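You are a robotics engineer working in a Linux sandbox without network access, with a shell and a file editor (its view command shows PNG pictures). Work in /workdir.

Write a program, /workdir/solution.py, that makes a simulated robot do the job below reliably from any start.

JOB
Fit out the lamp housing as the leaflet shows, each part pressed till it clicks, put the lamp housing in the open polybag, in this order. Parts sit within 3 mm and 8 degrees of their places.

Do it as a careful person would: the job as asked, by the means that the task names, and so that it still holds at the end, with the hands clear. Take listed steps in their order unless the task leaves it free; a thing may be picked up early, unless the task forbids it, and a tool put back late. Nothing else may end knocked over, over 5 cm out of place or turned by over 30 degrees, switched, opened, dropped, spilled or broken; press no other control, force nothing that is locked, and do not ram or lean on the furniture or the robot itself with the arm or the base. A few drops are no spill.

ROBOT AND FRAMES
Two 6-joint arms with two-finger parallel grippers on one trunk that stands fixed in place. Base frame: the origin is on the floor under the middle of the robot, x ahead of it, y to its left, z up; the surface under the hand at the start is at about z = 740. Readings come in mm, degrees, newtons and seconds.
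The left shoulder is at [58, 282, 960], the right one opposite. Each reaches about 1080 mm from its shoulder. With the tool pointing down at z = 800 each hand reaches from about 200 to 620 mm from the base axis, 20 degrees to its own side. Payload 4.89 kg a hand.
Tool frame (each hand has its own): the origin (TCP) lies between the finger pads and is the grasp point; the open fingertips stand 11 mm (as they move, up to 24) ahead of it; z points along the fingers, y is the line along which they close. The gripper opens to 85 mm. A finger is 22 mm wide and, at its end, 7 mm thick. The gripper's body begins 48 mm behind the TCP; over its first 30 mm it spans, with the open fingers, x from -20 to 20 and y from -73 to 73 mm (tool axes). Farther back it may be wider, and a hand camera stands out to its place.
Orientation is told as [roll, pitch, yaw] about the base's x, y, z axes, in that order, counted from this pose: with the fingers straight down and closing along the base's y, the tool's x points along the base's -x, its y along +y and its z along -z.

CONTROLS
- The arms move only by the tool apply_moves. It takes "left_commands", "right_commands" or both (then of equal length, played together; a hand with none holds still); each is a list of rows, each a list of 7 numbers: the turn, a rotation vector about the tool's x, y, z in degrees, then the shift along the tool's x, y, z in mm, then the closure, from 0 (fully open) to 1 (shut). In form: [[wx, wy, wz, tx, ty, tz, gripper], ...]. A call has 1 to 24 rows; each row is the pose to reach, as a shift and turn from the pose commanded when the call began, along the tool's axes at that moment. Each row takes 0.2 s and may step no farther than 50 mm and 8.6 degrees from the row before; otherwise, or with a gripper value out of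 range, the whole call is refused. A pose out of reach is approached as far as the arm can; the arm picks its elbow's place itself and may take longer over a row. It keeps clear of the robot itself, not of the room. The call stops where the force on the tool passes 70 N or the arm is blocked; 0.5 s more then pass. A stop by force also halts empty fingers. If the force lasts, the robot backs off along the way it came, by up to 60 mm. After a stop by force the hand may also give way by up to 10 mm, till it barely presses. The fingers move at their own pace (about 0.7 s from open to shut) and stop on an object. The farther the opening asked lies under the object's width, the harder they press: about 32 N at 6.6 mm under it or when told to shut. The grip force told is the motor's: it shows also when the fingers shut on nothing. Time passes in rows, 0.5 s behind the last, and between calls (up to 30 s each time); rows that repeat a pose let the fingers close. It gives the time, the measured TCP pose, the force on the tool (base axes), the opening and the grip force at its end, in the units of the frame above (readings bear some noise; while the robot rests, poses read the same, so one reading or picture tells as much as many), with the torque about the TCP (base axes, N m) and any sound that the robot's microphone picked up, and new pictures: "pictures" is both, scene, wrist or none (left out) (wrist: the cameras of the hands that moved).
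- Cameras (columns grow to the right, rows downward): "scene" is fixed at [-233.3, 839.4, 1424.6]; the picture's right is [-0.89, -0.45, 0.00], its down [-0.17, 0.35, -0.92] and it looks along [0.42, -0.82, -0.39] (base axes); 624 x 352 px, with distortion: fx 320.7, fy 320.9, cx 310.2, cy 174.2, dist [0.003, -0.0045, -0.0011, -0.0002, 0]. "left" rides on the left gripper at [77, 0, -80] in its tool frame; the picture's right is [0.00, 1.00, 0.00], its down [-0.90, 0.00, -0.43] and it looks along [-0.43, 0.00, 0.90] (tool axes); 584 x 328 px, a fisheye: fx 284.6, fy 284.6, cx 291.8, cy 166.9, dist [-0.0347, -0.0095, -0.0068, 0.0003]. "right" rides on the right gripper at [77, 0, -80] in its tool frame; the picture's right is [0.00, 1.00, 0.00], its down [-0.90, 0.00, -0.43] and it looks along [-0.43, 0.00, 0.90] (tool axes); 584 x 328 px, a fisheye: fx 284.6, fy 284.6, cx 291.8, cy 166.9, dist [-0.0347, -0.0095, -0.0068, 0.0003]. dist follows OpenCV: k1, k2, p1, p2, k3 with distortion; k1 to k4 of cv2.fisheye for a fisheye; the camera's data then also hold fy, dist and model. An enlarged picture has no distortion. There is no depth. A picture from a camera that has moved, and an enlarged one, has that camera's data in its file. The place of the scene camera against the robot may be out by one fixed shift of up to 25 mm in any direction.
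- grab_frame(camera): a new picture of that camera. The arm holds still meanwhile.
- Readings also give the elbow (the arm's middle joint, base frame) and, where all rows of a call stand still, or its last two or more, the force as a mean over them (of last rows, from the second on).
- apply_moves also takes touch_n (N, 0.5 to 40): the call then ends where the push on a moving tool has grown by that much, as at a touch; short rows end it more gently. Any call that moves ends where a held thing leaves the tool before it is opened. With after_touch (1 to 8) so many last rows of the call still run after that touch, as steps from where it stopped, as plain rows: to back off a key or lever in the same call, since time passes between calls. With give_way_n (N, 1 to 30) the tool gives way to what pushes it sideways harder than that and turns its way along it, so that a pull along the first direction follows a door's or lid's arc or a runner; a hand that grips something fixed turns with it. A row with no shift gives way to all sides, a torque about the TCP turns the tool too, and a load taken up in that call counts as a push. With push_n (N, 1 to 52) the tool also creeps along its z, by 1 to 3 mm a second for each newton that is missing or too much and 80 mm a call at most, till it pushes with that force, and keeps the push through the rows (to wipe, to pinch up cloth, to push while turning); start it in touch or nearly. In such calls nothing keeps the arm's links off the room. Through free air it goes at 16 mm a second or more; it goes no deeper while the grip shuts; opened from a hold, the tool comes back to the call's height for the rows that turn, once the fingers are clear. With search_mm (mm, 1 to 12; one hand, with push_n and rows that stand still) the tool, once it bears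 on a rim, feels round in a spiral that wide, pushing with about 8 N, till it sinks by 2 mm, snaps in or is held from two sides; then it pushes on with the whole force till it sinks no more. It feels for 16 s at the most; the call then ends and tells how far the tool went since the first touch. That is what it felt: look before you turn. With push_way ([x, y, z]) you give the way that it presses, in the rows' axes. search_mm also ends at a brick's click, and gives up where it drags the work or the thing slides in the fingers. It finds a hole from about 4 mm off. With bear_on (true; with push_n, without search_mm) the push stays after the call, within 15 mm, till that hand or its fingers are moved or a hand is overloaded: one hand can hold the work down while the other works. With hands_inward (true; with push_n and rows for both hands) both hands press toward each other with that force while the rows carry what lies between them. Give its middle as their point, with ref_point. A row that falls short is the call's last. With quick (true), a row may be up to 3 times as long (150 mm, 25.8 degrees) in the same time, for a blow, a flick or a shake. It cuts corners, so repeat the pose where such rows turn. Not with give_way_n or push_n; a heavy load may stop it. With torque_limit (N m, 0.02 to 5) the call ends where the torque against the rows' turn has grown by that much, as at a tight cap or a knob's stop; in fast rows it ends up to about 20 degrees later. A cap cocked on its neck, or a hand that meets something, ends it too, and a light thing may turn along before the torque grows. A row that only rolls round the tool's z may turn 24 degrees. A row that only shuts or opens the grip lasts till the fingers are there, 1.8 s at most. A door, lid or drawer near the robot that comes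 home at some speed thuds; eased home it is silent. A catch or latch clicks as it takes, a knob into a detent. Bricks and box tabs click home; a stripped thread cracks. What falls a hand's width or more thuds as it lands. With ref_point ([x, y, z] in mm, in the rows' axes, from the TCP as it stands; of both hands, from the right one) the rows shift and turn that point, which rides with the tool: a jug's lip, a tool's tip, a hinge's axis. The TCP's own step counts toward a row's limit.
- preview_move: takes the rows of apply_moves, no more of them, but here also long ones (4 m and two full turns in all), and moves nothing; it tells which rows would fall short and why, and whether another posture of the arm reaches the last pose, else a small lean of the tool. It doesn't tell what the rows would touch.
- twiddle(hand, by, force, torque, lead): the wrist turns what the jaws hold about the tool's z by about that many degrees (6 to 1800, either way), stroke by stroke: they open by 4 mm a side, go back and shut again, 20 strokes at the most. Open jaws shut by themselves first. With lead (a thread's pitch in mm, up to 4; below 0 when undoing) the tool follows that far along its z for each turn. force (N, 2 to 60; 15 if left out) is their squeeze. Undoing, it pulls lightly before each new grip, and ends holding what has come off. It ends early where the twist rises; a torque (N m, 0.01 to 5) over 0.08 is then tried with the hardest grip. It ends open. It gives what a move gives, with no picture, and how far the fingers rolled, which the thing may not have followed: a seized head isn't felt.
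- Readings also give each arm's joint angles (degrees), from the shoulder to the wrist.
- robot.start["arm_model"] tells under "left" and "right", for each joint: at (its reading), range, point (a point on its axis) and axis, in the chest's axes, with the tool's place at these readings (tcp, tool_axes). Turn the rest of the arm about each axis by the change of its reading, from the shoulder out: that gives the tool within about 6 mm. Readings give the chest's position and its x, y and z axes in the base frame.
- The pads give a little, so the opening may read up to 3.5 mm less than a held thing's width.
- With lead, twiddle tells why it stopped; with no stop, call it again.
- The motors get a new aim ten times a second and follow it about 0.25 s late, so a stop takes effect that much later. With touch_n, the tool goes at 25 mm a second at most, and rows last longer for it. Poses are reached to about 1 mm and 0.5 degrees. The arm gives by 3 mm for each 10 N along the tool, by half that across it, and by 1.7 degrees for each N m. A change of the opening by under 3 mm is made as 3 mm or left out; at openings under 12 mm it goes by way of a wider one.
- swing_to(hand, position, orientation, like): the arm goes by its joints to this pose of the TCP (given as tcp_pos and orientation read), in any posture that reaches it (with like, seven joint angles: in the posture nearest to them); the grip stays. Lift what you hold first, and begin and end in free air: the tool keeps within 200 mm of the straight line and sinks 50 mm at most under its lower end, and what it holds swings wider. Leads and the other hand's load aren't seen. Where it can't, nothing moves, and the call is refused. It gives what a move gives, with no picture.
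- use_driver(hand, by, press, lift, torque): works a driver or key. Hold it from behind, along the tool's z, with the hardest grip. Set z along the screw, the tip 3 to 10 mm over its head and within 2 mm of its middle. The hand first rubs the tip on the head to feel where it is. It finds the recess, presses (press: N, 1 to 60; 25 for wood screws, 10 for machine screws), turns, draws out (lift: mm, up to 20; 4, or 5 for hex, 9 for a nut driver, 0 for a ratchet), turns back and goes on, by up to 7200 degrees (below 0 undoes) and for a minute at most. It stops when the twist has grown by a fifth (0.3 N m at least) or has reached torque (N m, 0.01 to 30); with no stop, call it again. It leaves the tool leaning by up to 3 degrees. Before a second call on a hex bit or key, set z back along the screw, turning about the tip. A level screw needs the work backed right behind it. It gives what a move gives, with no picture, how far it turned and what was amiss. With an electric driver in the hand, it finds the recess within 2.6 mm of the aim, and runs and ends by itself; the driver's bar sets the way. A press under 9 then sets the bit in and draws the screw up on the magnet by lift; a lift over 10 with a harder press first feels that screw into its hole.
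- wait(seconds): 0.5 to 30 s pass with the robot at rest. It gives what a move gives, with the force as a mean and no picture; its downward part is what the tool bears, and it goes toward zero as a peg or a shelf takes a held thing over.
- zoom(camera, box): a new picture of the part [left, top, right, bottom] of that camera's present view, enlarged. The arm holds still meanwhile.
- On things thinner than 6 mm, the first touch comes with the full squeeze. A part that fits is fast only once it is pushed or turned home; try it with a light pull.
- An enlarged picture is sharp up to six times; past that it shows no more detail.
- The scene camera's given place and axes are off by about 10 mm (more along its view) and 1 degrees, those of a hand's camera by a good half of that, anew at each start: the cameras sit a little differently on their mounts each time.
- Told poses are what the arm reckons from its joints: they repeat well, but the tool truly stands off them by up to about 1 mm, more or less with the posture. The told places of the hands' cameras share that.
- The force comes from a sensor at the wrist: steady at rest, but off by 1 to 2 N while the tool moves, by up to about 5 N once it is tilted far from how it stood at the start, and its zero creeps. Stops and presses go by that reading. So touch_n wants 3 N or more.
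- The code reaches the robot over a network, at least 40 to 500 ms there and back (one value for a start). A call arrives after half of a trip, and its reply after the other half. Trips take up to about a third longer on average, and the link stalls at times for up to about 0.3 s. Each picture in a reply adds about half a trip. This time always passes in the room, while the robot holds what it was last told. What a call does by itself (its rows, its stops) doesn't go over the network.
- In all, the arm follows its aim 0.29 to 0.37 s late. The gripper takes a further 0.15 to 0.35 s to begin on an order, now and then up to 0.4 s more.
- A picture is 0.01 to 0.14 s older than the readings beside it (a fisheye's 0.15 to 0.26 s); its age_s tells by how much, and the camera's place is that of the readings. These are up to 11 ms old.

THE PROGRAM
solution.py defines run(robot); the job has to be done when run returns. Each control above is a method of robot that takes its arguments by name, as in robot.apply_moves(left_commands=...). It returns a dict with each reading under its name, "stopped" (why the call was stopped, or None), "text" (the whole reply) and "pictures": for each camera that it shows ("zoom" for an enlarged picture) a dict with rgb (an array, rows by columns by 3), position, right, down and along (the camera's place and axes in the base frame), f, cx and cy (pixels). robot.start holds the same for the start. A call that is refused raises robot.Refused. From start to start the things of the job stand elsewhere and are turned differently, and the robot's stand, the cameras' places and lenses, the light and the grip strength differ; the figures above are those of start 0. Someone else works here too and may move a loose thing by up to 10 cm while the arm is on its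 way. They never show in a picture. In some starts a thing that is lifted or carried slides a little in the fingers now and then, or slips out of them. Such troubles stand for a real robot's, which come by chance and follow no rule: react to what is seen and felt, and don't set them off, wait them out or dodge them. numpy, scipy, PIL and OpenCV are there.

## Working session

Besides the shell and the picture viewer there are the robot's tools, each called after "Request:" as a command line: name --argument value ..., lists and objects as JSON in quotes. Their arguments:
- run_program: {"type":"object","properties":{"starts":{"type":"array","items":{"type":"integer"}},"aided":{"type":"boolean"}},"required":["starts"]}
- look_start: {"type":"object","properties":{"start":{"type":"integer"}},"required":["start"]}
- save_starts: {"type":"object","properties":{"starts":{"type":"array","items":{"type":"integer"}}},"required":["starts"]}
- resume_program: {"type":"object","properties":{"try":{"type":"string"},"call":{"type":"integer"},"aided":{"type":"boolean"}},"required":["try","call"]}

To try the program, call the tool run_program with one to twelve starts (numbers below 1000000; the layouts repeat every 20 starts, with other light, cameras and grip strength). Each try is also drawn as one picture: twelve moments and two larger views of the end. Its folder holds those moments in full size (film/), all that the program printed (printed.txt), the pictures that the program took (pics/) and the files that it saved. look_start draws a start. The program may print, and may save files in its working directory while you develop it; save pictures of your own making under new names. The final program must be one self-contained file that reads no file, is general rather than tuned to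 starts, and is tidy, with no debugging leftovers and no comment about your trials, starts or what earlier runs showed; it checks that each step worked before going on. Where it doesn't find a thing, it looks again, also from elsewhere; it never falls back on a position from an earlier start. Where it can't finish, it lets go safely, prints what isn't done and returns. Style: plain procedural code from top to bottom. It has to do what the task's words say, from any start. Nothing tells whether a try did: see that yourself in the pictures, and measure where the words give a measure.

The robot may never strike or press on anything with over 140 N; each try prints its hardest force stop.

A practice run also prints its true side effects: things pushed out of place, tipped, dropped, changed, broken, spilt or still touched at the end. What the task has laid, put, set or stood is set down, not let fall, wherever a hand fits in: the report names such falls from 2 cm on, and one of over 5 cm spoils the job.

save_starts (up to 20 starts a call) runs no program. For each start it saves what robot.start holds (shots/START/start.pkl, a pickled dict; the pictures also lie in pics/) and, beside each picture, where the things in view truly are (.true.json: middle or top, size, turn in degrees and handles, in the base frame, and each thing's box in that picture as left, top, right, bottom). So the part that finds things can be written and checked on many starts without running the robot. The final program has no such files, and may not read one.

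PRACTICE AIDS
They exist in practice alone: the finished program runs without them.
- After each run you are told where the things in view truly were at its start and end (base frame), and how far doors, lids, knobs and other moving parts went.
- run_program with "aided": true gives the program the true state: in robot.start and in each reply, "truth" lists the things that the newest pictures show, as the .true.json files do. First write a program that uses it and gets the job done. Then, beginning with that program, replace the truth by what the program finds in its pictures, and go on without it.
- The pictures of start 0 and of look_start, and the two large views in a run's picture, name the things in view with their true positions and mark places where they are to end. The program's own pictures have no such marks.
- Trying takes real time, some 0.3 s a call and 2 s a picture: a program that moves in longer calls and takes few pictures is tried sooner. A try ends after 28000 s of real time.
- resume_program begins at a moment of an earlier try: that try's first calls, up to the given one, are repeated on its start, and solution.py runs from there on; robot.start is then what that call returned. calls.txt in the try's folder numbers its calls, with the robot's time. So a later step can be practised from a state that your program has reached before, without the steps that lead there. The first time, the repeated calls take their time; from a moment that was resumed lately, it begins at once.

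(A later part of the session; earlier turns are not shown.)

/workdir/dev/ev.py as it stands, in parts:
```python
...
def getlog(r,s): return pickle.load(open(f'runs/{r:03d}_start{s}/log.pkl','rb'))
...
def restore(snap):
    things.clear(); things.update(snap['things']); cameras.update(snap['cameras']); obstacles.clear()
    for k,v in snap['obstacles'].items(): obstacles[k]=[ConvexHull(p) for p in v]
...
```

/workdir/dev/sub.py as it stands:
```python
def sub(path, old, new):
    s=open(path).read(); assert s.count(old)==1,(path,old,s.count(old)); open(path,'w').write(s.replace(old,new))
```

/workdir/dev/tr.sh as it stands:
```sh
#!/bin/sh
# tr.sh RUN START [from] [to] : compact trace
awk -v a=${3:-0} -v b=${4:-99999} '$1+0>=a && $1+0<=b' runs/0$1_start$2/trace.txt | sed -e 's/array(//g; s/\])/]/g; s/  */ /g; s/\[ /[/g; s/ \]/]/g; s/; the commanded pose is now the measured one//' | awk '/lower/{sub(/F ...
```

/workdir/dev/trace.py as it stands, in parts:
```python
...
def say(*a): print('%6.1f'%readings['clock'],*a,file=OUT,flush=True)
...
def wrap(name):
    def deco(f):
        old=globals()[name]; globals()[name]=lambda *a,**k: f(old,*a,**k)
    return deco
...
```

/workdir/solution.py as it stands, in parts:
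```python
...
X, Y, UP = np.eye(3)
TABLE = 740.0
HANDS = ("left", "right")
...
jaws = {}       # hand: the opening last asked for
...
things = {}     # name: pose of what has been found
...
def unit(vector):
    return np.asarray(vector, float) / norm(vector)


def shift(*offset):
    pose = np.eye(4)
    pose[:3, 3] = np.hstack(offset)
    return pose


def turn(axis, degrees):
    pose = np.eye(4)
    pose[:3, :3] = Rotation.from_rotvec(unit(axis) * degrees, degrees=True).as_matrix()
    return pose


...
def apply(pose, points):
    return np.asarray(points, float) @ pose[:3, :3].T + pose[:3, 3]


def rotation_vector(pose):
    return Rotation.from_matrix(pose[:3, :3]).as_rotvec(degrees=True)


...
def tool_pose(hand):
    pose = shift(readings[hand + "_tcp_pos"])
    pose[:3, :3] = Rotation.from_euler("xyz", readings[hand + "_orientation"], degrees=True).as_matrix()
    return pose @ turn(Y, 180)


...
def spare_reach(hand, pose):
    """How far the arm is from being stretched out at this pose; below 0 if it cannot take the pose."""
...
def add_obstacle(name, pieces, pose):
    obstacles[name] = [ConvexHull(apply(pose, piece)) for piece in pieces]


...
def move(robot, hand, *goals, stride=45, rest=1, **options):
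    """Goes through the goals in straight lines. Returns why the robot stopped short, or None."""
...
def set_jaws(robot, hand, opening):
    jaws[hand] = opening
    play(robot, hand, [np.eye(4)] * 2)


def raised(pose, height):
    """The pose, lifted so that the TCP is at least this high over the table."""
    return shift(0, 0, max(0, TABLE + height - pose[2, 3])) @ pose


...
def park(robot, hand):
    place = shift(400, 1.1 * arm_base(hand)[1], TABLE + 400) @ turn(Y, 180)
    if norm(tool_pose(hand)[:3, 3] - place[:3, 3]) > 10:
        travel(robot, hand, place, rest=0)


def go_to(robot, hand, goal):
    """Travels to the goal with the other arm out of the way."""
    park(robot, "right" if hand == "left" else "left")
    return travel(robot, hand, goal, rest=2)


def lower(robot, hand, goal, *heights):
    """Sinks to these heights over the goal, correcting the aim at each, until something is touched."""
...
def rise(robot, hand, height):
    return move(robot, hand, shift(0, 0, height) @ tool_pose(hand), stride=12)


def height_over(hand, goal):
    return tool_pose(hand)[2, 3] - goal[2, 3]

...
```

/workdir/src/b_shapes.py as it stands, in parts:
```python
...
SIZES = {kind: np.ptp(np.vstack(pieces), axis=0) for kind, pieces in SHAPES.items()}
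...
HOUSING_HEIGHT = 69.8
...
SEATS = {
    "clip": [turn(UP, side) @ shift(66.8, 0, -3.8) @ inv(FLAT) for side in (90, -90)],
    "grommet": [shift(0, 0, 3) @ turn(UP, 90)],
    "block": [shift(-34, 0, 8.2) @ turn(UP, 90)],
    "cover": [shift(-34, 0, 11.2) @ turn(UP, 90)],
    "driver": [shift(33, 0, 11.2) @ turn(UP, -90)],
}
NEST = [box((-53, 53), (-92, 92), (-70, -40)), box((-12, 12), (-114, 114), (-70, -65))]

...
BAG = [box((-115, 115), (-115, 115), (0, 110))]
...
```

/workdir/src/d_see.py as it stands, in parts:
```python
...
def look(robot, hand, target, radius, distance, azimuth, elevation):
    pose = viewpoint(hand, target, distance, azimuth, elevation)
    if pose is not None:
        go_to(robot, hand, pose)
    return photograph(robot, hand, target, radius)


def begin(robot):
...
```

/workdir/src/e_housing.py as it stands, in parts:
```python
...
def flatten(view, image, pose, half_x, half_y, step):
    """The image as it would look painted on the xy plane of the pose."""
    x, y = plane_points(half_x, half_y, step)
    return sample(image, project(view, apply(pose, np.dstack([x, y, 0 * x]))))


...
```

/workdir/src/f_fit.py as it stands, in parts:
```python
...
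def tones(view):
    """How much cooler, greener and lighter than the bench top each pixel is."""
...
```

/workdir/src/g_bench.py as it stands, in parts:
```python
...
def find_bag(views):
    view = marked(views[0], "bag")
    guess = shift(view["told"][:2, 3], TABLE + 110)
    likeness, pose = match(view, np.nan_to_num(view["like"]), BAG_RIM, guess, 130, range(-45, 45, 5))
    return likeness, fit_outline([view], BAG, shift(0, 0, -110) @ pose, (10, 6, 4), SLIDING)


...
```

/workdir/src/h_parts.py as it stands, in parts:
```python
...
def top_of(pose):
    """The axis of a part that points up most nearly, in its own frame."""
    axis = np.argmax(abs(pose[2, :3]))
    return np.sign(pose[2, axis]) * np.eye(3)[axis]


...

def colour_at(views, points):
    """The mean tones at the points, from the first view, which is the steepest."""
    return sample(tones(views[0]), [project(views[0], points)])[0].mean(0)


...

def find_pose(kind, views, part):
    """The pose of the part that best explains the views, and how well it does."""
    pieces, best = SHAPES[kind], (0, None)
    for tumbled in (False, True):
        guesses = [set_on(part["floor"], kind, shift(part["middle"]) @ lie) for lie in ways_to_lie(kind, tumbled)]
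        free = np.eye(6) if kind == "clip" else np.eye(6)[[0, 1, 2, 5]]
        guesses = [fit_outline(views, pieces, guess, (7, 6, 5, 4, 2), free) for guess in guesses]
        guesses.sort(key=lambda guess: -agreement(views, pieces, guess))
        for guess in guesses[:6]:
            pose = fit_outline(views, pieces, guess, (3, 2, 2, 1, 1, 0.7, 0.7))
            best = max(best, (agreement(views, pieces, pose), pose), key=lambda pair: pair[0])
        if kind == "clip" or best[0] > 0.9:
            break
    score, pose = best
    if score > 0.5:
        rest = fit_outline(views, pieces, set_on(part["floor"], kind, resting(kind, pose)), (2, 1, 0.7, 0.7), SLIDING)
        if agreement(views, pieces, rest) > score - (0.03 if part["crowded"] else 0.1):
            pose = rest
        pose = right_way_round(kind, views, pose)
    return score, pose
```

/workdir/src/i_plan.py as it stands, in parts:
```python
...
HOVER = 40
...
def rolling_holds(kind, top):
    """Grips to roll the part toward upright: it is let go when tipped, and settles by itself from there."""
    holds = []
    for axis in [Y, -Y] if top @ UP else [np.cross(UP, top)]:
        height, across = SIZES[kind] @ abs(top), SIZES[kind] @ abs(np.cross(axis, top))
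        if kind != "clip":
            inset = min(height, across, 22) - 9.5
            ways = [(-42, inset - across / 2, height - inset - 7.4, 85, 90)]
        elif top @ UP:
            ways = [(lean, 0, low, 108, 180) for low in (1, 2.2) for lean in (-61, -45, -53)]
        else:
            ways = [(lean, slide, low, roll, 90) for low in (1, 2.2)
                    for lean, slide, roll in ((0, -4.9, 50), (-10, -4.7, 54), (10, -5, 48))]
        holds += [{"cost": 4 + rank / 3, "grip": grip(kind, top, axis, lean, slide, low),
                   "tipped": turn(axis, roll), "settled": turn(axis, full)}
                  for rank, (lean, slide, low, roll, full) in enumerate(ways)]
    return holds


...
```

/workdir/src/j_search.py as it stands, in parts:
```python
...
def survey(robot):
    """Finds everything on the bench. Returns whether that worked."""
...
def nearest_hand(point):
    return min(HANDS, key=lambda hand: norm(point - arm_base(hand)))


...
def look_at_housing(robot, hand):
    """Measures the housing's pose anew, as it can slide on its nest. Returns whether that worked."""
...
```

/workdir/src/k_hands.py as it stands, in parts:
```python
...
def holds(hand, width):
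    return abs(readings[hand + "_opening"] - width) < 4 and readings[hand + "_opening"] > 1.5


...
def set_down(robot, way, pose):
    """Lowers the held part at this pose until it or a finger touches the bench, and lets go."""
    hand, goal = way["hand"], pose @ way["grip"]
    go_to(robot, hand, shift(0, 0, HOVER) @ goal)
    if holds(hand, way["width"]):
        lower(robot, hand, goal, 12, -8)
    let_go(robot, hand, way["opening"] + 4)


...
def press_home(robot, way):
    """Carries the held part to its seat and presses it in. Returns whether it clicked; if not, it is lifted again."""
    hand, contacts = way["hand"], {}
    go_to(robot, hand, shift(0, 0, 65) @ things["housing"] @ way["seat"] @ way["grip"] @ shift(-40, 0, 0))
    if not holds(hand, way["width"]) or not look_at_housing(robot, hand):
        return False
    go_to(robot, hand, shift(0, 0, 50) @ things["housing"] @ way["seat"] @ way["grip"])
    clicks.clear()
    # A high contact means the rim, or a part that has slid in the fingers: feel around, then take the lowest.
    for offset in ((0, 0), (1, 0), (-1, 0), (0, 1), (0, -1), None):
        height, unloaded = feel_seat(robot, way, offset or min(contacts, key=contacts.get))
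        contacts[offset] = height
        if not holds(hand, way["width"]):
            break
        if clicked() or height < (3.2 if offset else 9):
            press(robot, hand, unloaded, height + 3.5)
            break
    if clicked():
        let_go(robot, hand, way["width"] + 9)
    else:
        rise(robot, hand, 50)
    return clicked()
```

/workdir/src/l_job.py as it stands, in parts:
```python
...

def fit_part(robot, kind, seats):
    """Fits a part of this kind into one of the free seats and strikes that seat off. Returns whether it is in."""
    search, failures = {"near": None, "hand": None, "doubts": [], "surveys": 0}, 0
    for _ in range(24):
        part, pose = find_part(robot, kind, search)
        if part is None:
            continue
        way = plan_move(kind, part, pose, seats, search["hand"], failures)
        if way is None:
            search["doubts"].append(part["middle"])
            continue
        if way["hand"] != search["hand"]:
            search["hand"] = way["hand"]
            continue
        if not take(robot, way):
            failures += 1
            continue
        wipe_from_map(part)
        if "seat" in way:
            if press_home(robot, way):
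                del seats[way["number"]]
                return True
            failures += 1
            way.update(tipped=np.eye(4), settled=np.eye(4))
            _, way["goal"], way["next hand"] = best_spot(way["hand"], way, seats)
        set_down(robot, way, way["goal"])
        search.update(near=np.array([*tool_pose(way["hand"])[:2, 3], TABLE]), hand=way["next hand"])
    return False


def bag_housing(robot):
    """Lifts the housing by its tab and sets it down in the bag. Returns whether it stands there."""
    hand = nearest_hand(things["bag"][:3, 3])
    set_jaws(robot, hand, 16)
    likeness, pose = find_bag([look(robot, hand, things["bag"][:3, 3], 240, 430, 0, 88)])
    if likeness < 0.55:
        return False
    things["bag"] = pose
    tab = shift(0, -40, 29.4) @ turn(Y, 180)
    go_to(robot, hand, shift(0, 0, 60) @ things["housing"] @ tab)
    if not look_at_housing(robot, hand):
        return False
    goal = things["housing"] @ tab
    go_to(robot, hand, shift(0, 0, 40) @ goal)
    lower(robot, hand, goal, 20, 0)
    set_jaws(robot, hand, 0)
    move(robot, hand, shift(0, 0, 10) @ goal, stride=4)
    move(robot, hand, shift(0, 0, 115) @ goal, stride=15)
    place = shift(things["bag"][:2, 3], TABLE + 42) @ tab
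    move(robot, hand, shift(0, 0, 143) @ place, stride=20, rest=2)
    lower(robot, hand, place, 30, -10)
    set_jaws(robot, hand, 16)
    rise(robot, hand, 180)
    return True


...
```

View /workdir/v/m.png

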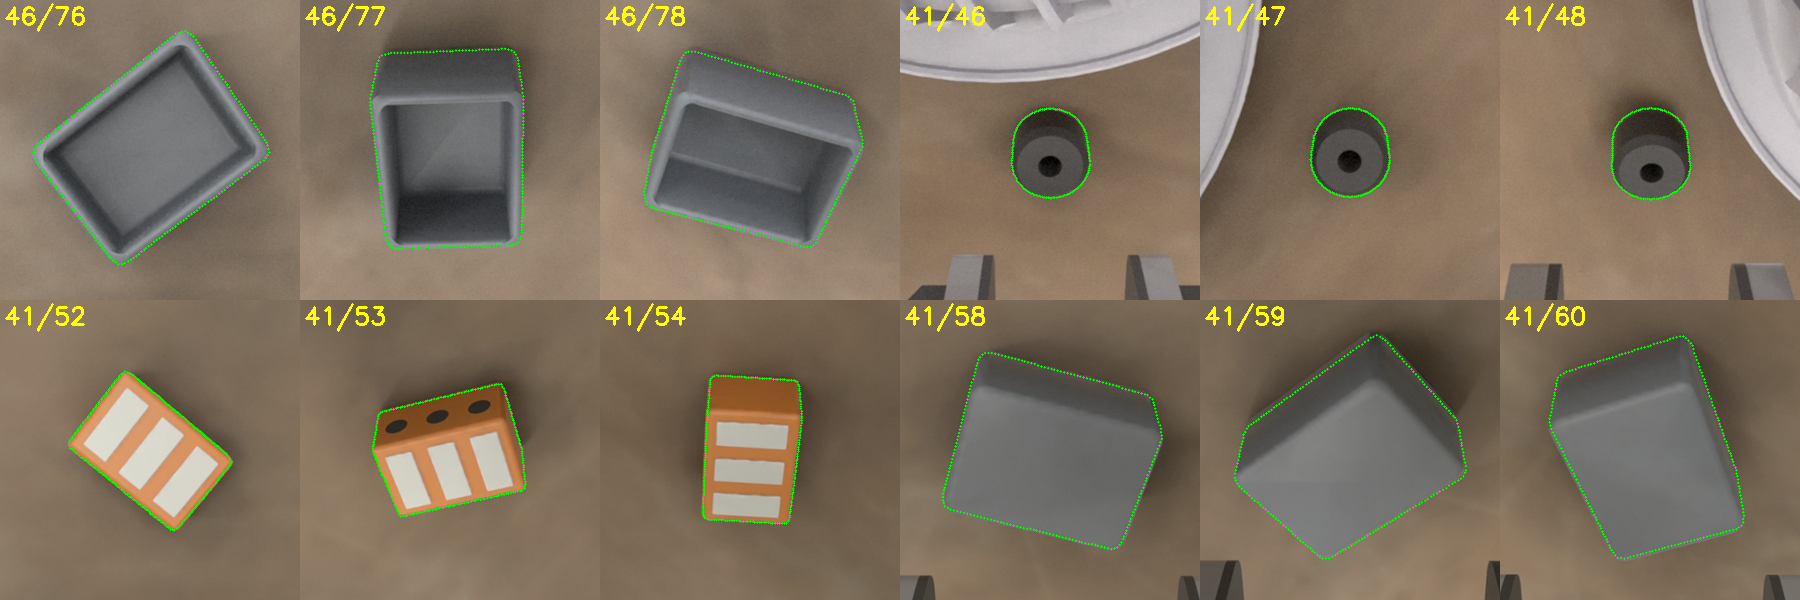

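```bash
cd /workdir && python3 - <<'EOF'
import sys; sys.path.insert(0,'dev')
from sub import sub
s=open('src/h_parts.py').read()
i,j=s.index('def colour_at'),s.index('def find_pose')
s=s[:i]+'''def top_face(kind, view, pose):
    """The tones on the top face of a box at this pose, without its rounded border."""
    length, width, height = SIZES[kind]
    return flatten(view, tones(view), pose @ shift(0, 0, height / 2), length / 2 - 1.5, width / 2 - 1.5, 0.5)


def pattern_on(kind, face):
    """Over 1 if the face shows the driver's blue stripe, the block's light strips or the cover's hollow."""
    cool, _, light = face.transpose(2, 0, 1)
    if kind == "driver":
        return np.ptp(cool.mean(0)) / 0.25
    if kind == "block":
        return np.ptp(np.percentile(cool[4:-4, 4:-4], (15, 85))) / 0.4
    return np.ptp(np.percentile(light[3:-3, 3:-3], (3, 97))) / 0.25


def right_way_round(kind, views, pose):
    """Tells apart the poses of a box that have one outline, by what the best seen of its broad faces shows."""
    view, pose = max(product(views, (pose, pose @ turn(X, 180))),
                     key=lambda pair: unit(pair[0]["told"][:3, 3] - pose[:3, 3]) @ pair[1][:3, 2])
    face = top_face(kind, view, pose)
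    if (pattern_on(kind, face) > 1) == (kind == "cover"):
        return pose @ turn(X, 180)
    stripe_behind = kind == "driver" and np.argmax(face[..., 0].mean(0)) > face.shape[1] / 2
    return pose @ turn(UP, 180 * stripe_behind)


'''+s[j:]
open('src/h_parts.py','w').write(s)
sub('src/h_parts.py','''        pose = right_way_round(kind, views, pose)
''','''        if kind not in ("clip", "grommet"):
            pose = right_way_round(kind, views, pose)
''')
sub('src/i_plan.py','''    for axis in [Y, -Y] if top @ UP else [np.cross(UP, top)]:
''','''    end_over = Y if kind == "clip" else X
    for axis in [end_over, -end_over] if top @ UP else [np.cross(UP, top)]:
''')
sub('src/k_hands.py','shift(0, 0, 65) @ things["housing"]','shift(0, 0, 55) @ things["housing"]')
sub('src/k_hands.py','''    go_to(robot, hand, shift(0, 0, 50) @ things["housing"] @ way["seat"] @ way["grip"])
''','''    go_to(robot, hand, shift(0, 0, HOVER) @ things["housing"] @ way["seat"] @ way["grip"])
''')
sub('src/k_hands.py','''    hand, goal = way["hand"], pose @ way["grip"]
    go_to(robot, hand, shift(0, 0, HOVER) @ goal)
    if holds''','''    hand, goal = way["hand"], pose @ way["grip"]
    if holds(hand, way["width"]):
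        go_to(robot, hand, shift(0, 0, HOVER) @ goal)
    if holds''')
sub('src/l_job.py','''        set_down(robot, way, way["goal"])
''','''        set_down(robot, way, way["pose"] if way["goal"] is None else way["goal"])
''')
s=open('src/l_job.py').read()
i=s.index('def bag_housing')
s=s[:i]+'''def carry_housing(robot, hand, place):
    """Lifts the housing by its tab and sets it down at this pose. Returns whether it was let go there."""
    start, goal = things["housing"] @ TAB_GRIP, place @ TAB_GRIP
    set_jaws(robot, hand, 16)
    go_to(robot, hand, shift(0, 0, HOVER) @ start)
    lower(robot, hand, start, 20, 0)
    if height_over(hand, start) < 3:
        set_jaws(robot, hand, 0)
    arrived = False
    for end in (goal, start):
        if not arrived and not jaws[hand] and holds(hand, 2.5):
            rise(robot, hand, 10)
            move(robot, hand, raised(tool_pose(hand), OVER_RIM), raised(end, OVER_RIM), stride=18, rest=2)
            lower(robot, hand, end, 30, -8)
            arrived = holds(hand, 2.5) and height_over(hand, end) < 10
    set_jaws(robot, hand, 16)
    move(robot, hand, raised(tool_pose(hand), OVER_RIM + 20), stride=20)
    return arrived


def in_bag():
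    x, y, z = apply(inv(things["bag"]), things["housing"][:3, 3])
    return max(abs(x), abs(y)) < 40 and z < HOUSING_HEIGHT - 10


def bag_housing(robot):
    """Puts the housing in the bag. Returns whether it is seen to stand there."""
    hand = nearest_hand(things["bag"][:3, 3])
    for attempt in range(4):
        likeness, pose = find_bag([look(robot, hand, things["bag"][:3, 3], 240, 430, 20 * attempt, 88)])
        if likeness < 0.55:
            continue
        things["bag"] = pose
        add_obstacle("bag", BAG, pose)
        go_to(robot, hand, shift(0, 0, 60) @ things["housing"] @ TAB_GRIP)
        if not look_at_housing(robot, hand):
            continue
        place = shift(pose[:2, 3], TABLE + 42)
        if carry_housing(robot, hand, place):
            things["housing"] = place
            if look_at_housing(robot, hand) and in_bag():
                return True
    return False


def run(robot):
    begin(robot)
    steps = ["clip", "clip", "grommet", "block", "cover", "driver"]
    seats = {kind: dict(enumerate(places)) for kind, places in SEATS.items()}
    if survey(robot):
        while steps and fit_part(robot, steps[0], seats[steps[0]]):
            steps.pop(0)
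    if steps:
        print("Not done: fitting the " + ", ".join(steps) + ", and bagging the housing.")
    elif not bag_housing(robot):
        print("Not done: bagging the housing.")
    for hand in HANDS:
        park(robot, hand)
'''
open('src/l_job.py','w').write(s)
sub('src/b_shapes.py','''NEST = [''','''TAB_GRIP = shift(0, -40, 29.4) @ turn(Y, 180)
NEST = [''')
sub('src/l_job.py','''def fit_part(''','''OVER_RIM = 202  # the height of the TCP over the table at which the housing clears the bag's rim


def fit_part(''')
EOF
cat > dev/chaos.py <<'EOF'


# ======== dev chaos: drop parts on purpose
CHAOS={'left':dict(DROPS),'rng':None}
@wrap('take')
def _(old,robot,way):
    ok=old(robot,way)
    if CHAOS['rng'] is None: CHAOS['rng']=np.random.default_rng(int(abs(robot.start['left_tcp_pos'][0])*10+robot.start['right_tcp_pos'][2]*10)+SEED)
    CHAOS['armed']=ok and CHAOS['left'].get(way['kind'],0)>0 and 'seat' in way; CHAOS['way']=way
    return ok
@wrap('travel')
def _(old,robot,hand,goal,rest=1):
    if not (CHAOS.get('armed') and hand in loads): return old(robot,hand,goal,rest)
    CHAOS['armed']=False; way=CHAOS['way']; rng=CHAOS['rng']; CHAOS['left'][way['kind']]-=1
    if MODE=='tumble':
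        P=tool_pose(hand); Q=P@turn(Y,rng.choice([-1,1])*rng.uniform(30,50))
        if spare_reach(hand,Q)<0: Q=P@inv(inv(P)@Q)
        move(robot,hand,shift(0,0,rng.uniform(30,60))@P); move(robot,hand,shift(0,0,tool_pose(hand)[2,3]-P[2,3])@Q)
    else:
        old(robot,hand,shift(*rng.uniform(-40,40,2),rng.uniform(0,15))@goal,rest)
    set_jaws(robot,hand,85); set_jaws(robot,hand,0); say('CHAOS drop',way['kind'],tool_pose(hand)[:3,3]); return 'left the tool'
EOF
cat > build.sh <<'EOF'
#!/bin/sh
# sh build.sh -> traced dev build; sh build.sh final -> clean; sh build.sh chaos 'MODE="tumble";SEED=0;DROPS={...}'
cd /workdir
if [ "$1" = final ]; then cat src/[a-z]_*.py > solution.py; else cat src/[a-z]_*.py dev/trace.py > solution.py; fi
if [ "$1" = chaos ]; then echo "$2" >> solution.py; cat dev/chaos.py >> solution.py; fi
python3 -m py_compile solution.py && wc -l solution.py
EOF
cat > dev/t19.py <<'EOF'
from ev import *
# pattern scores of boxes
for a in sys.argv[1:]:
    r,s=map(int,a.split(':')); L=getlog(r,s); out=[]; k=0
    for what,kind,ns,part,sc,P,snap in L['events']:
        if what=='pose' and P is not None and kind in('block','cover','driver') and sc>.8:
            k+=1
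            if k>14: break
            restore(snap); vs=[view(L,n) for n in ns]
            c=[(unit(v['told'][:3,3]-P[:3,3])@Q[:3,2],pattern_on(kind,top_face(kind,v,Q))) for v in vs for Q in (P,P@turn(X,180))]
            Q=right_way_round(kind,vs,P)
            out.append('%s%d up%s %s chg%.0f'%(kind[:2],ns[0],top_of(P).astype(int).tolist(),'/'.join('%.1f'%p for f,p in sorted(c)[::-1] if f>.25),norm(rotation_vector(inv(P)@Q))))
    print(a,' | '.join(out).replace('up[0, 0, 1] ','').replace(' chg0',''))
EOF
python3 dev/t19.py 21:40 21:41 21:42 21:45 21:46 21:47 21:48 21:49
```

```text
21:40 bl48 2.4/2.7/2.4 | co55 0.9/0.8/0.4 | dr62 2.7/3.8/3.3
21:41 bl52 2.3/3.1/2.6 | co58 0.8/0.5/0.9 | dr64 3.5/3.4/3.5 | dr69 3.9/3.5/4.3 | dr75 4.3/3.6/2.8
21:42 bl47 2.7/2.8/2.4 | co53 1.0/0.8/0.5 chg180 | dr59 3.2/4.0/3.5
21:45 bl53 2.3/3.1/2.8 | co59 0.8/0.3/0.8 | dr65 4.4/3.5/3.6
21:46 bl52 2.2/2.9/2.2 | co58 0.8/0.5/0.7 | co63 3.0/4.0/5.5 chg180 | co67 3.8/2.5/4.8 chg180 | co72 3.1/3.7/5.1 chg180 | co76 3.8/2.7/5.0 chg180 | co83 3.0/4.7/3.7 chg180 | co89 3.8/3.0/5.2 chg180 | co95 3.1/4.6/3.7 chg180 | co101 3.8/2.8/5.2 chg180 | co107 3.1/4.6/3.7 chg180 | co111 3.8/2.8/5.2 chg180 | co117 2.7/4.4/3.8 chg180 | co121 3.9/2.7/5.2 chg180
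21:47 bl56 2.4/2.9/2.4 | bl61 2.2/2.9/2.5 | co68 0.8/0.4/1.0 | co75 0.7/0.3/0.6 | dr81 4.5/3.3/3.7 | dr88 4.4/4.2/3.7
21:48 bl47 2.2/3.1/2.5 | co53 1.1/0.7/0.9 chg180 | dr59 4.0/3.9/3.6 | dr66 4.1/4.3/3.6 | dr72 3.9/3.5/3.6
21:49 bl47 2.3/3.0/2.5 | co53 0.7/0.7/0.5 | dr59 3.2/3.7/3.6
```

```bash
cd /workdir && python3 - <<'EOF'
import sys; sys.path.insert(0,'dev')
from sub import sub
sub('src/h_parts.py','(3, 97))) / 0.25','(3, 97))) / 0.45')
sub('src/h_parts.py','np.ptp(cool.mean(0)) / 0.25','np.ptp(cool.mean(0)) / 0.35')
EOF
cat > dev/sum.sh <<'EOF'
#!/bin/sh
# sum.sh RUN : one line per start + anomalies
for d in runs/0$1_start* runs/$1_start*; do [ -f $d/trace.txt ] || continue
echo "== $d $(grep END $d/trace.txt) snaps $(grep -c 'snap' $d/trace.txt) $(cat $d/printed.txt | tail -2 | cut -c1-200)"
grep -E "FAILED|NO |NOT |False|left the tool|pop|thud|CHAOS|blocked|short|pose .* 0\.[0-7]" $d/trace.txt | sed -e 's/array(//g; s/  */ /g; s/; the commanded pose.*//' | cut -c1-${W:-130} | head -${N:-12}
done
EOF
sh build.sh
```

```text
1420 solution.py
```

Request:
run_program --starts '[52,53,54,55,56,57,58,59,43,44,50,51]' --aided true

```text
start 52: the program ran to its end; ended at 627 s after 328 calls; force stops 0; side effects: none; picture: runs/024_start52/film.png
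truly, at the start (base frame, mm): spring clip middle [716.0, 443.0, 747.0], turned -87.0 degrees; spring clip middle [374.0, 306.0, 747.0], turned 178.0 degrees; cable grommet middle [554.0, 214.0, 749.0], turned 139.0 degrees; terminal block middle [636.0, 207.0, 748.0], turned 136.0 degrees; terminal cover middle [617.0, 313.0, 751.0], turned -146.0 degrees; lamp driver middle [558.0, 463.0, 751.0], turned 95.0 degrees; lamp housing middle [562.0, 50.0, 802.0], turned -90.0 degrees; open polybag middle [562.0, -240.0, 779.0]; leaflet middle [852.0, 165.0, 873.0], turned -84.0 degrees
truly, at the end (base frame, mm): spring clip middle [563.0, -161.0, 765.0], turned 90.0 degrees; spring clip middle [563.0, -315.0, 765.0], turned -90.0 degrees; cable grommet middle [563.0, -238.0, 783.0], turned -135.0 degrees; terminal block middle [529.0, -238.0, 789.0], turned 90.0 degrees; terminal cover middle [529.0, -238.0, 792.0], turned -90.0 degrees; lamp driver middle [596.0, -238.0, 792.0], turned -90.0 degrees; lamp housing middle [563.0, -238.0, 772.0], turned -90.0 degrees; open polybag middle [562.0, -240.0, 778.0]

start 53: the program ran to its end; ended at 881 s after 486 calls; force stops 0; side effects: none; picture: runs/024_start53/film.png
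truly, at the start (base frame, mm): spring clip middle [612.0, 384.0, 747.0], turned -113.0 degrees; spring clip middle [642.0, 210.0, 747.0], turned -16.0 degrees; cable grommet middle [433.0, 214.0, 749.0], turned -65.0 degrees; terminal block middle [499.0, 13.0, 748.0], turned -40.0 degrees; terminal cover middle [629.0, 318.0, 751.0], turned 102.0 degrees; lamp driver middle [724.0, 199.0, 751.0], turned -161.0 degrees; lamp housing middle [612.0, 50.0, 802.0], turned -90.0 degrees; open polybag middle [612.0, -240.0, 779.0]
truly, at the end (base frame, mm): spring clip middle [610.0, -314.0, 765.0], turned -90.0 degrees; spring clip middle [610.0, -160.0, 765.0], turned 90.0 degrees; cable grommet middle [610.0, -237.0, 783.0], turned 21.0 degrees; terminal block middle [576.0, -237.0, 789.0], turned -90.0 degrees; terminal cover middle [576.0, -237.0, 792.0], turned 90.0 degrees; lamp driver middle [643.0, -237.0, 792.0], turned -90.0 degrees; lamp housing middle [610.0, -237.0, 772.0], turned -90.0 degrees; open polybag middle [612.0, -240.0, 778.0]

start 54: the program ran to its end; ended at 759 s after 414 calls; force stops 0; side effects: none; picture: runs/024_start54/film.png
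truly, at the start (base frame, mm): spring clip middle [865.0, 58.0, 747.0], turned -43.0 degrees; spring clip middle [539.0, 235.0, 745.0], turned 131.0 degrees; cable grommet middle [892.0, 158.0, 749.0], turned 9.0 degrees; terminal block middle [615.0, 39.0, 748.0], turned -36.0 degrees; terminal cover middle [677.0, 85.0, 751.0], turned 143.0 degrees; lamp driver middle [755.0, 142.0, 751.0], turned -76.0 degrees; lamp housing middle [662.0, -100.0, 802.0], turned -90.0 degrees; open polybag middle [662.0, -390.0, 779.0]
truly, at the end (base frame, mm): spring clip middle [660.0, -310.0, 765.0], turned 91.0 degrees; spring clip middle [660.0, -464.0, 765.0], turned -89.0 degrees; cable grommet middle [660.0, -387.0, 783.0], turned 91.0 degrees; terminal block middle [626.0, -387.0, 789.0], turned 90.0 degrees; terminal cover middle [626.0, -387.0, 792.0], turned 90.0 degrees; lamp driver middle [693.0, -387.0, 792.0], turned -90.0 degrees; lamp housing middle [660.0, -387.0, 772.0], turned -90.0 degrees; open polybag middle [662.0, -390.0, 778.0]

start 55: the program ran to its end; ended at 727 s after 342 calls; force stops 0; side effects: none; picture: runs/024_start55/film.png
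truly, at the start (base frame, mm): spring clip middle [581.0, 344.0, 755.0], turned 159.0 degrees; spring clip middle [568.0, 505.0, 747.0], turned 0.0 degrees; cable grommet middle [877.0, 221.0, 749.0], turned -176.0 degrees; terminal block middle [839.0, 417.0, 748.0], turned -173.0 degrees; terminal cover middle [716.0, 464.0, 751.0], turned 124.0 degrees; lamp driver middle [847.0, 8.0, 751.0], turned 84.0 degrees; lamp housing middle [712.0, 100.0, 802.0], turned -90.0 degrees; open polybag middle [712.0, -190.0, 779.0]
truly, at the end (base frame, mm): spring clip middle [715.0, -264.0, 765.0], turned -91.0 degrees; spring clip middle [715.0, -110.0, 765.0], turned 90.0 degrees; cable grommet middle [715.0, -187.0, 783.0], turned -79.0 degrees; terminal block middle [681.0, -187.0, 789.0], turned -90.0 degrees; terminal cover middle [681.0, -187.0, 792.0], turned 90.0 degrees; lamp driver middle [748.0, -187.0, 792.0], turned -90.0 degrees; lamp housing middle [715.0, -187.0, 772.0], turned -90.0 degrees; open polybag middle [712.0, -190.0, 778.0]

start 56: the program ran to its end; ended at 716 s after 367 calls; force stops 0; side effects: none; picture: runs/024_start56/film.png
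truly, at the start (base frame, mm): spring clip middle [639.0, 313.0, 747.0], turned -18.0 degrees; spring clip middle [678.0, 257.0, 747.0], turned -157.0 degrees; cable grommet middle [640.0, 106.0, 749.0], turned -129.0 degrees; terminal block middle [521.0, 71.0, 748.0], turned 137.0 degrees; terminal cover middle [779.0, 365.0, 751.0], turned 121.0 degrees; lamp driver middle [699.0, 405.0, 751.0], turned -157.0 degrees; lamp housing middle [662.0, -50.0, 802.0], turned -90.0 degrees; open polybag middle [662.0, -340.0, 779.0]
truly, at the end (base frame, mm): spring clip middle [660.0, -419.0, 765.0], turned -90.0 degrees; spring clip middle [660.0, -265.0, 765.0], turned 89.0 degrees; cable grommet middle [660.0, -342.0, 783.0], turned -52.0 degrees; terminal block middle [626.0, -342.0, 789.0], turned 90.0 degrees; terminal cover middle [626.0, -342.0, 792.0], turned 90.0 degrees; lamp driver middle [693.0, -342.0, 792.0], turned -90.0 degrees; lamp housing middle [660.0, -342.0, 772.0], turned -90.0 degrees; open polybag middle [662.0, -340.0, 778.0]

start 57: the program ran to its end; ended at 690 s after 325 calls; force stops 0; side effects: none; picture: runs/024_start57/film.png
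truly, at the start (base frame, mm): spring clip middle [490.0, 112.0, 751.0], turned 126.0 degrees; spring clip middle [759.0, 174.0, 747.0], turned -47.0 degrees; cable grommet middle [452.0, -125.0, 749.0], turned 59.0 degrees; terminal block middle [671.0, 155.0, 748.0], turned -112.0 degrees; terminal cover middle [793.0, 291.0, 751.0], turned 4.0 degrees; lamp driver middle [697.0, 67.0, 751.0], turned -32.0 degrees; lamp housing middle [612.0, -100.0, 802.0], turned -90.0 degrees; open polybag middle [612.0, -390.0, 779.0]
truly, at the end (base frame, mm): spring clip middle [612.0, -177.0, 794.0], turned -90.0 degrees; spring clip middle [612.0, -23.0, 794.0], turned 91.0 degrees; cable grommet middle [531.0, -65.0, 749.0], turned 68.0 degrees; terminal block middle [671.0, 155.0, 748.0], turned -112.0 degrees; terminal cover middle [793.0, 291.0, 751.0], turned 4.0 degrees; lamp driver middle [697.0, 67.0, 751.0], turned -32.0 degrees; lamp housing middle [612.0, -100.0, 802.0], turned -90.0 degrees; open polybag middle [612.0, -390.0, 779.0]
Not done: fitting the grommet, block, cover, driver, and bagging the housing.

start 58: the program ran to its end; ended at 703 s after 352 calls; force stops 0; side effects: none; picture: runs/024_start58/film.png
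truly, at the start (base frame, mm): spring clip middle [545.0, 286.0, 745.0], turned -56.0 degrees; spring clip middle [759.0, 148.0, 747.0], turned -7.0 degrees; cable grommet middle [645.0, 284.0, 749.0], turned 16.0 degrees; terminal block middle [703.0, 315.0, 748.0], turned -79.0 degrees; terminal cover middle [518.0, -49.0, 751.0], turned -58.0 degrees; lamp driver middle [664.0, 131.0, 751.0], turned 103.0 degrees; lamp housing middle [662.0, -50.0, 802.0], turned -90.0 degrees; open polybag middle [662.0, -340.0, 779.0]
truly, at the end (base frame, mm): spring clip middle [660.0, -415.0, 765.0], turned -90.0 degrees; spring clip middle [661.0, -260.0, 765.0], turned 89.0 degrees; cable grommet middle [661.0, -338.0, 783.0], turned 109.0 degrees; terminal block middle [627.0, -337.0, 789.0], turned -90.0 degrees; terminal cover middle [627.0, -337.0, 792.0], turned -90.0 degrees; lamp driver middle [694.0, -338.0, 792.0], turned -90.0 degrees; lamp housing middle [661.0, -338.0, 772.0], turned -90.0 degrees; open polybag middle [662.0, -340.0, 778.0]

start 59: the program ran to its end; ended at 979 s after 543 calls; force stops 0; side effects: none; picture: runs/024_start59/film.png
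truly, at the start (base frame, mm): spring clip middle [491.0, 37.0, 747.0], turned -12.0 degrees; spring clip middle [672.0, 286.0, 747.0], turned 146.0 degrees; cable grommet middle [721.0, 125.0, 749.0], turned -177.0 degrees; terminal block middle [804.0, 388.0, 748.0], turned -42.0 degrees; terminal cover middle [660.0, 187.0, 751.0], turned -140.0 degrees; lamp driver middle [730.0, 286.0, 751.0], turned 92.0 degrees; lamp housing middle [662.0, 0.0, 802.0], turned -90.0 degrees; open polybag middle [662.0, -290.0, 779.0]
truly, at the end (base frame, mm): spring clip middle [668.0, -364.0, 765.0], turned -91.0 degrees; spring clip middle [668.0, -210.0, 765.0], turned 90.0 degrees; cable grommet middle [668.0, -287.0, 783.0], turned -104.0 degrees; terminal block middle [634.0, -287.0, 789.0], turned -90.0 degrees; terminal cover middle [634.0, -287.0, 792.0], turned -90.0 degrees; lamp driver middle [701.0, -287.0, 792.0], turned -90.0 degrees; lamp housing middle [668.0, -287.0, 772.0], turned -90.0 degrees; open polybag middle [662.0, -290.0, 778.0]

start 43: the program ran to its end; ended at 831 s after 467 calls; force stops 0; side effects: none; picture: runs/024_start43/film.png
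truly, at the start (base frame, mm): spring clip middle [596.0, 356.0, 755.0], turned -171.0 degrees; spring clip middle [746.0, 267.0, 747.0], turned 132.0 degrees; cable grommet middle [574.0, 410.0, 749.0], turned -34.0 degrees; terminal block middle [545.0, 188.0, 748.0], turned 9.0 degrees; terminal cover middle [750.0, 200.0, 751.0], turned 38.0 degrees; lamp driver middle [681.0, 441.0, 751.0], turned 153.0 degrees; lamp housing middle [712.0, 50.0, 802.0], turned -90.0 degrees; open polybag middle [712.0, -240.0, 779.0]
truly, at the end (base frame, mm): spring clip middle [713.0, -315.0, 765.0], turned -89.0 degrees; spring clip middle [713.0, -160.0, 765.0], turned 89.0 degrees; cable grommet middle [713.0, -237.0, 783.0], turned 54.0 degrees; terminal block middle [679.0, -237.0, 789.0], turned 90.0 degrees; terminal cover middle [679.0, -237.0, 792.0], turned 90.0 degrees; lamp driver middle [746.0, -238.0, 792.0], turned -90.0 degrees; lamp housing middle [713.0, -237.0, 772.0], turned -90.0 degrees; open polybag middle [712.0, -240.0, 778.0]

start 44: the program ran to its end; ended at 756 s after 390 calls; force stops 0; side effects: none; picture: runs/024_start44/film.png
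truly, at the start (base frame, mm): spring clip middle [619.0, 307.0, 755.0], turned 153.0 degrees; spring clip middle [699.0, 328.0, 747.0], turned 15.0 degrees; cable grommet middle [893.0, 392.0, 749.0], turned -12.0 degrees; terminal block middle [590.0, 125.0, 748.0], turned -136.0 degrees; terminal cover middle [725.0, 411.0, 751.0], turned -28.0 degrees; lamp driver middle [714.0, 225.0, 751.0], turned 151.0 degrees; lamp housing middle [712.0, 50.0, 802.0], turned -90.0 degrees; open polybag middle [712.0, -240.0, 779.0]
truly, at the end (base frame, mm): spring clip middle [715.0, -315.0, 765.0], turned -90.0 degrees; spring clip middle [715.0, -161.0, 765.0], turned 89.0 degrees; cable grommet middle [715.0, -238.0, 783.0], turned 51.0 degrees; terminal block middle [681.0, -238.0, 789.0], turned -90.0 degrees; terminal cover middle [681.0, -238.0, 792.0], turned -90.0 degrees; lamp driver middle [748.0, -238.0, 792.0], turned -90.0 degrees; lamp housing middle [715.0, -238.0, 772.0], turned -90.0 degrees; open polybag middle [712.0, -240.0, 778.0]

start 50: the program ran to its end; ended at 679 s after 351 calls; force stops 0; side effects: none; picture: runs/024_start50/film.png
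truly, at the start (base frame, mm): spring clip middle [857.0, 65.0, 747.0], turned -165.0 degrees; spring clip middle [572.0, 307.0, 748.0], turned 36.0 degrees; cable grommet middle [773.0, 322.0, 749.0], turned 28.0 degrees; terminal block middle [656.0, 363.0, 748.0], turned -87.0 degrees; terminal cover middle [766.0, 184.0, 751.0], turned -106.0 degrees; lamp driver middle [557.0, 103.0, 751.0], turned 78.0 degrees; lamp housing middle [712.0, 0.0, 802.0], turned -90.0 degrees; open polybag middle [712.0, -290.0, 779.0]
truly, at the end (base frame, mm): spring clip middle [711.0, -209.0, 765.0], turned 88.0 degrees; spring clip middle [711.0, -364.0, 765.0], turned -90.0 degrees; cable grommet middle [711.0, -287.0, 783.0], turned 111.0 degrees; terminal block middle [677.0, -286.0, 789.0], turned -90.0 degrees; terminal cover middle [677.0, -286.0, 792.0], turned -90.0 degrees; lamp driver middle [744.0, -287.0, 792.0], turned -90.0 degrees; lamp housing middle [711.0, -287.0, 772.0], turned -90.0 degrees; open polybag middle [712.0, -290.0, 778.0]

start 51: the program ran to its end; ended at 682 s after 345 calls; force stops 0; side effects: none; picture: runs/024_start51/film.png
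truly, at the start (base frame, mm): spring clip middle [711.0, 401.0, 747.0], turned 14.0 degrees; spring clip middle [563.0, 389.0, 743.0], turned -83.0 degrees; cable grommet middle [747.0, 320.0, 749.0], turned 126.0 degrees; terminal block middle [544.0, 448.0, 748.0], turned 152.0 degrees; terminal cover middle [724.0, 258.0, 751.0], turned -166.0 degrees; lamp driver middle [763.0, 523.0, 751.0], turned -27.0 degrees; lamp housing middle [712.0, 100.0, 802.0], turned -90.0 degrees; open polybag middle [712.0, -190.0, 779.0]
truly, at the end (base frame, mm): spring clip middle [718.0, -111.0, 765.0], turned 89.0 degrees; spring clip middle [718.0, -265.0, 765.0], turned -87.0 degrees; cable grommet middle [718.0, -188.0, 783.0], turned -148.0 degrees; terminal block middle [684.0, -188.0, 789.0], turned 90.0 degrees; terminal cover middle [684.0, -188.0, 792.0], turned -90.0 degrees; lamp driver middle [751.0, -188.0, 792.0], turned -90.0 degrees; lamp housing middle [718.0, -188.0, 772.0], turned -90.0 degrees; open polybag middle [712.0, -190.0, 778.0]
```

```bash
cd /workdir; sh dev/sum.sh 24 2>/dev/null; W=170 sh dev/tr.sh 24 57 330 700
```

```text
== runs/024_start43  830.5 END cpu 40 calls 467 snaps 6 
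 206.3 pose clip left 0.78 ([594.2, 356.3, 754.9]), [ -0., 100., 0.]), -122) views [30, 31, 32] call 107
 692.4 SEAT FAILED
== runs/024_start44  756.0 END cpu 45 calls 390 snaps 6 
 505.5 ! left [723.8 325.7 865. ] F [0.4, -0.4, -0.3] o 0.0 ['stopped in row 7 (left hand): the held thing left the tool
 505.5 SEAT FAILED
== runs/024_start50  678.5 END cpu 34 calls 351 snaps 6 
== runs/024_start51  681.8 END cpu 38 calls 345 snaps 6 
 238.1 TAKE FAILED o 18.7 grip N 0.0 missed [-0. 0. 0.] call 115
== runs/024_start52  627.4 END cpu 33 calls 328 snaps 6 
== runs/024_start53  880.5 END cpu 40 calls 486 snaps 6 
 226.5 ! left [613.6 336.7 819.5] F [0.7, 0.1, 0.0] o 0.0 ['stopped in row 4 (left hand): the held thing left the tool
 747.3 SEAT FAILED
== runs/024_start54  759.1 END cpu 39 calls 414 snaps 6 
 100.6 pose clip left 0.29 ([868.9, 56.5, 734.9]), [35., 80., 50.]), 11) views [19, 20, 21] call 50
 134.5 ! left [670.3 188.7 816.3] F [-1.6, -0.7, -2.2] o 0.0 ['stopped in row 10 (left hand): the held thing left the tool
== runs/024_start55  726.5 END cpu 34 calls 342 snaps 6 
== runs/024_start56  716.4 END cpu 33 calls 367 snaps 6 
== runs/024_start57  689.8 END cpu 56 calls 325 snaps 2 Not done: fitting the grommet, block, cover, driver, and bagging the housing.
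 127.6 ! left [748.4 11.5 820. ] F [-1.2, -1.9, 1.7] o 7.2 ['stopped in row 9 (left hand): the held thing left the tool
 170.0 ! left [ 747.6 -167.3 794.1] F [-0.2, -1.9, 1.4] o 0.0 ['stopped in row 6 (left hand): the held thing left the tool
 458.8 NOT THERE view 58
 458.8 TAKE FAILED o 28.5 grip N 0.1 missed [0. 0. 0.] call 217
 475.5 pose grommet right 0.60 ([531.1, -65.5, 749.3]), [ -0., 0., 100.]), -6) views [60, 61, 62] call 225
 507.9 pose grommet right 0.49 ([527.7, -66.6, 753. ]), [ -9., 100., -2.]), 104) views [66, 67, 68] call 239
 572.5 pose grommet right 0.50 ([530.5, -65.7, 749.3]), [ 0., -0., -100.]), 89) views [80, 81, 82] call 271
 590.1 pose grommet right 0.60 ([530.9, -65.5, 749.3]), [ -0., 0., 100.]), 7) views [84, 85, 86] call 279
== runs/024_start58  702.9 END cpu 35 calls 352 snaps 6 
 481.0 NOT THERE view 56
 481.0 TAKE FAILED o 52.4 grip N 0.1 missed [0. 0. 0.] call 246
== runs/024_start59  979.4 END cpu 46 calls 543 snaps 6 
 147.7 ! left [608.5 363.9 800.6] F [2.1, -0.7, 2.2] o 0.0 ['stopped in row 4 (left hand): the held thing left the tool
 189.4 ! left [609.9 320.8 890.2] F [0.4, 0.7, -0.5] o 0.0 ['stopped in row 5 (left hand): the held thing left the tool
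 493.6 SEAT FAILED
 345.3 take o 13.5 grip N 44.3 missed [0. 0. -0.1] call 163
 [-0.3 0.1 -0.8] 
 379.8 pose clip right 0.92 ([600.3, 94.2, 744.1], [-0., -0., 100.], -108) views [49, 50, 51] call 177
 379.8 plan right cost 0.0 close y tilt 23 open +10 SEAT 1
 402.1 take o 13.5 grip N 44.6 missed [-0.2 0. 0.] call 186
 408.3 housing True [0. 0.9] 0.2 views [53]
 [0.3 0.1 0.1] 4N
 428.6 ! right [612.5 -193.8 810.4] F [-3.0, -0.2, 15.6] o 13.5 ['heard: snap']
 429.8 press [0.3 -0.1 -1.2] F [-1.3, 0.1, 5.9]
 449.4 pose grommet right 0.95 ([452. , -125. , 749.3], [-0., 0., 100.], -5) views [55, 56, 57] call 213
 449.4 plan right cost 0.0 close x tilt 0 open +10 SEAT 0
 458.8 NOT THERE view 58
 458.8 TAKE FAILED o 28.5 grip N 0.1 missed [0. 0. 0.] call 217
 475.5 pose grommet right 0.60 ([531.1, -65.5, 749.3], [-0., 0., 100.], -6) views [60, 61, 62] call 225
 507.9 pose grommet right 0.49 ([527.7, -66.6, 753.], [-9., 100., -2.], 104) views [66, 67, 68] call 239
 572.5 pose grommet right 0.50 ([530.5, -65.7, 749.3], [0., -0., -100.], 89) views [80, 81, 82] call 271
 590.1 pose grommet right 0.60 ([530.9, -65.5, 749.3], [-0., 0., 100.], 7) views [84, 85, 86] call 279
 689.8 END cpu 56 calls 325
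```

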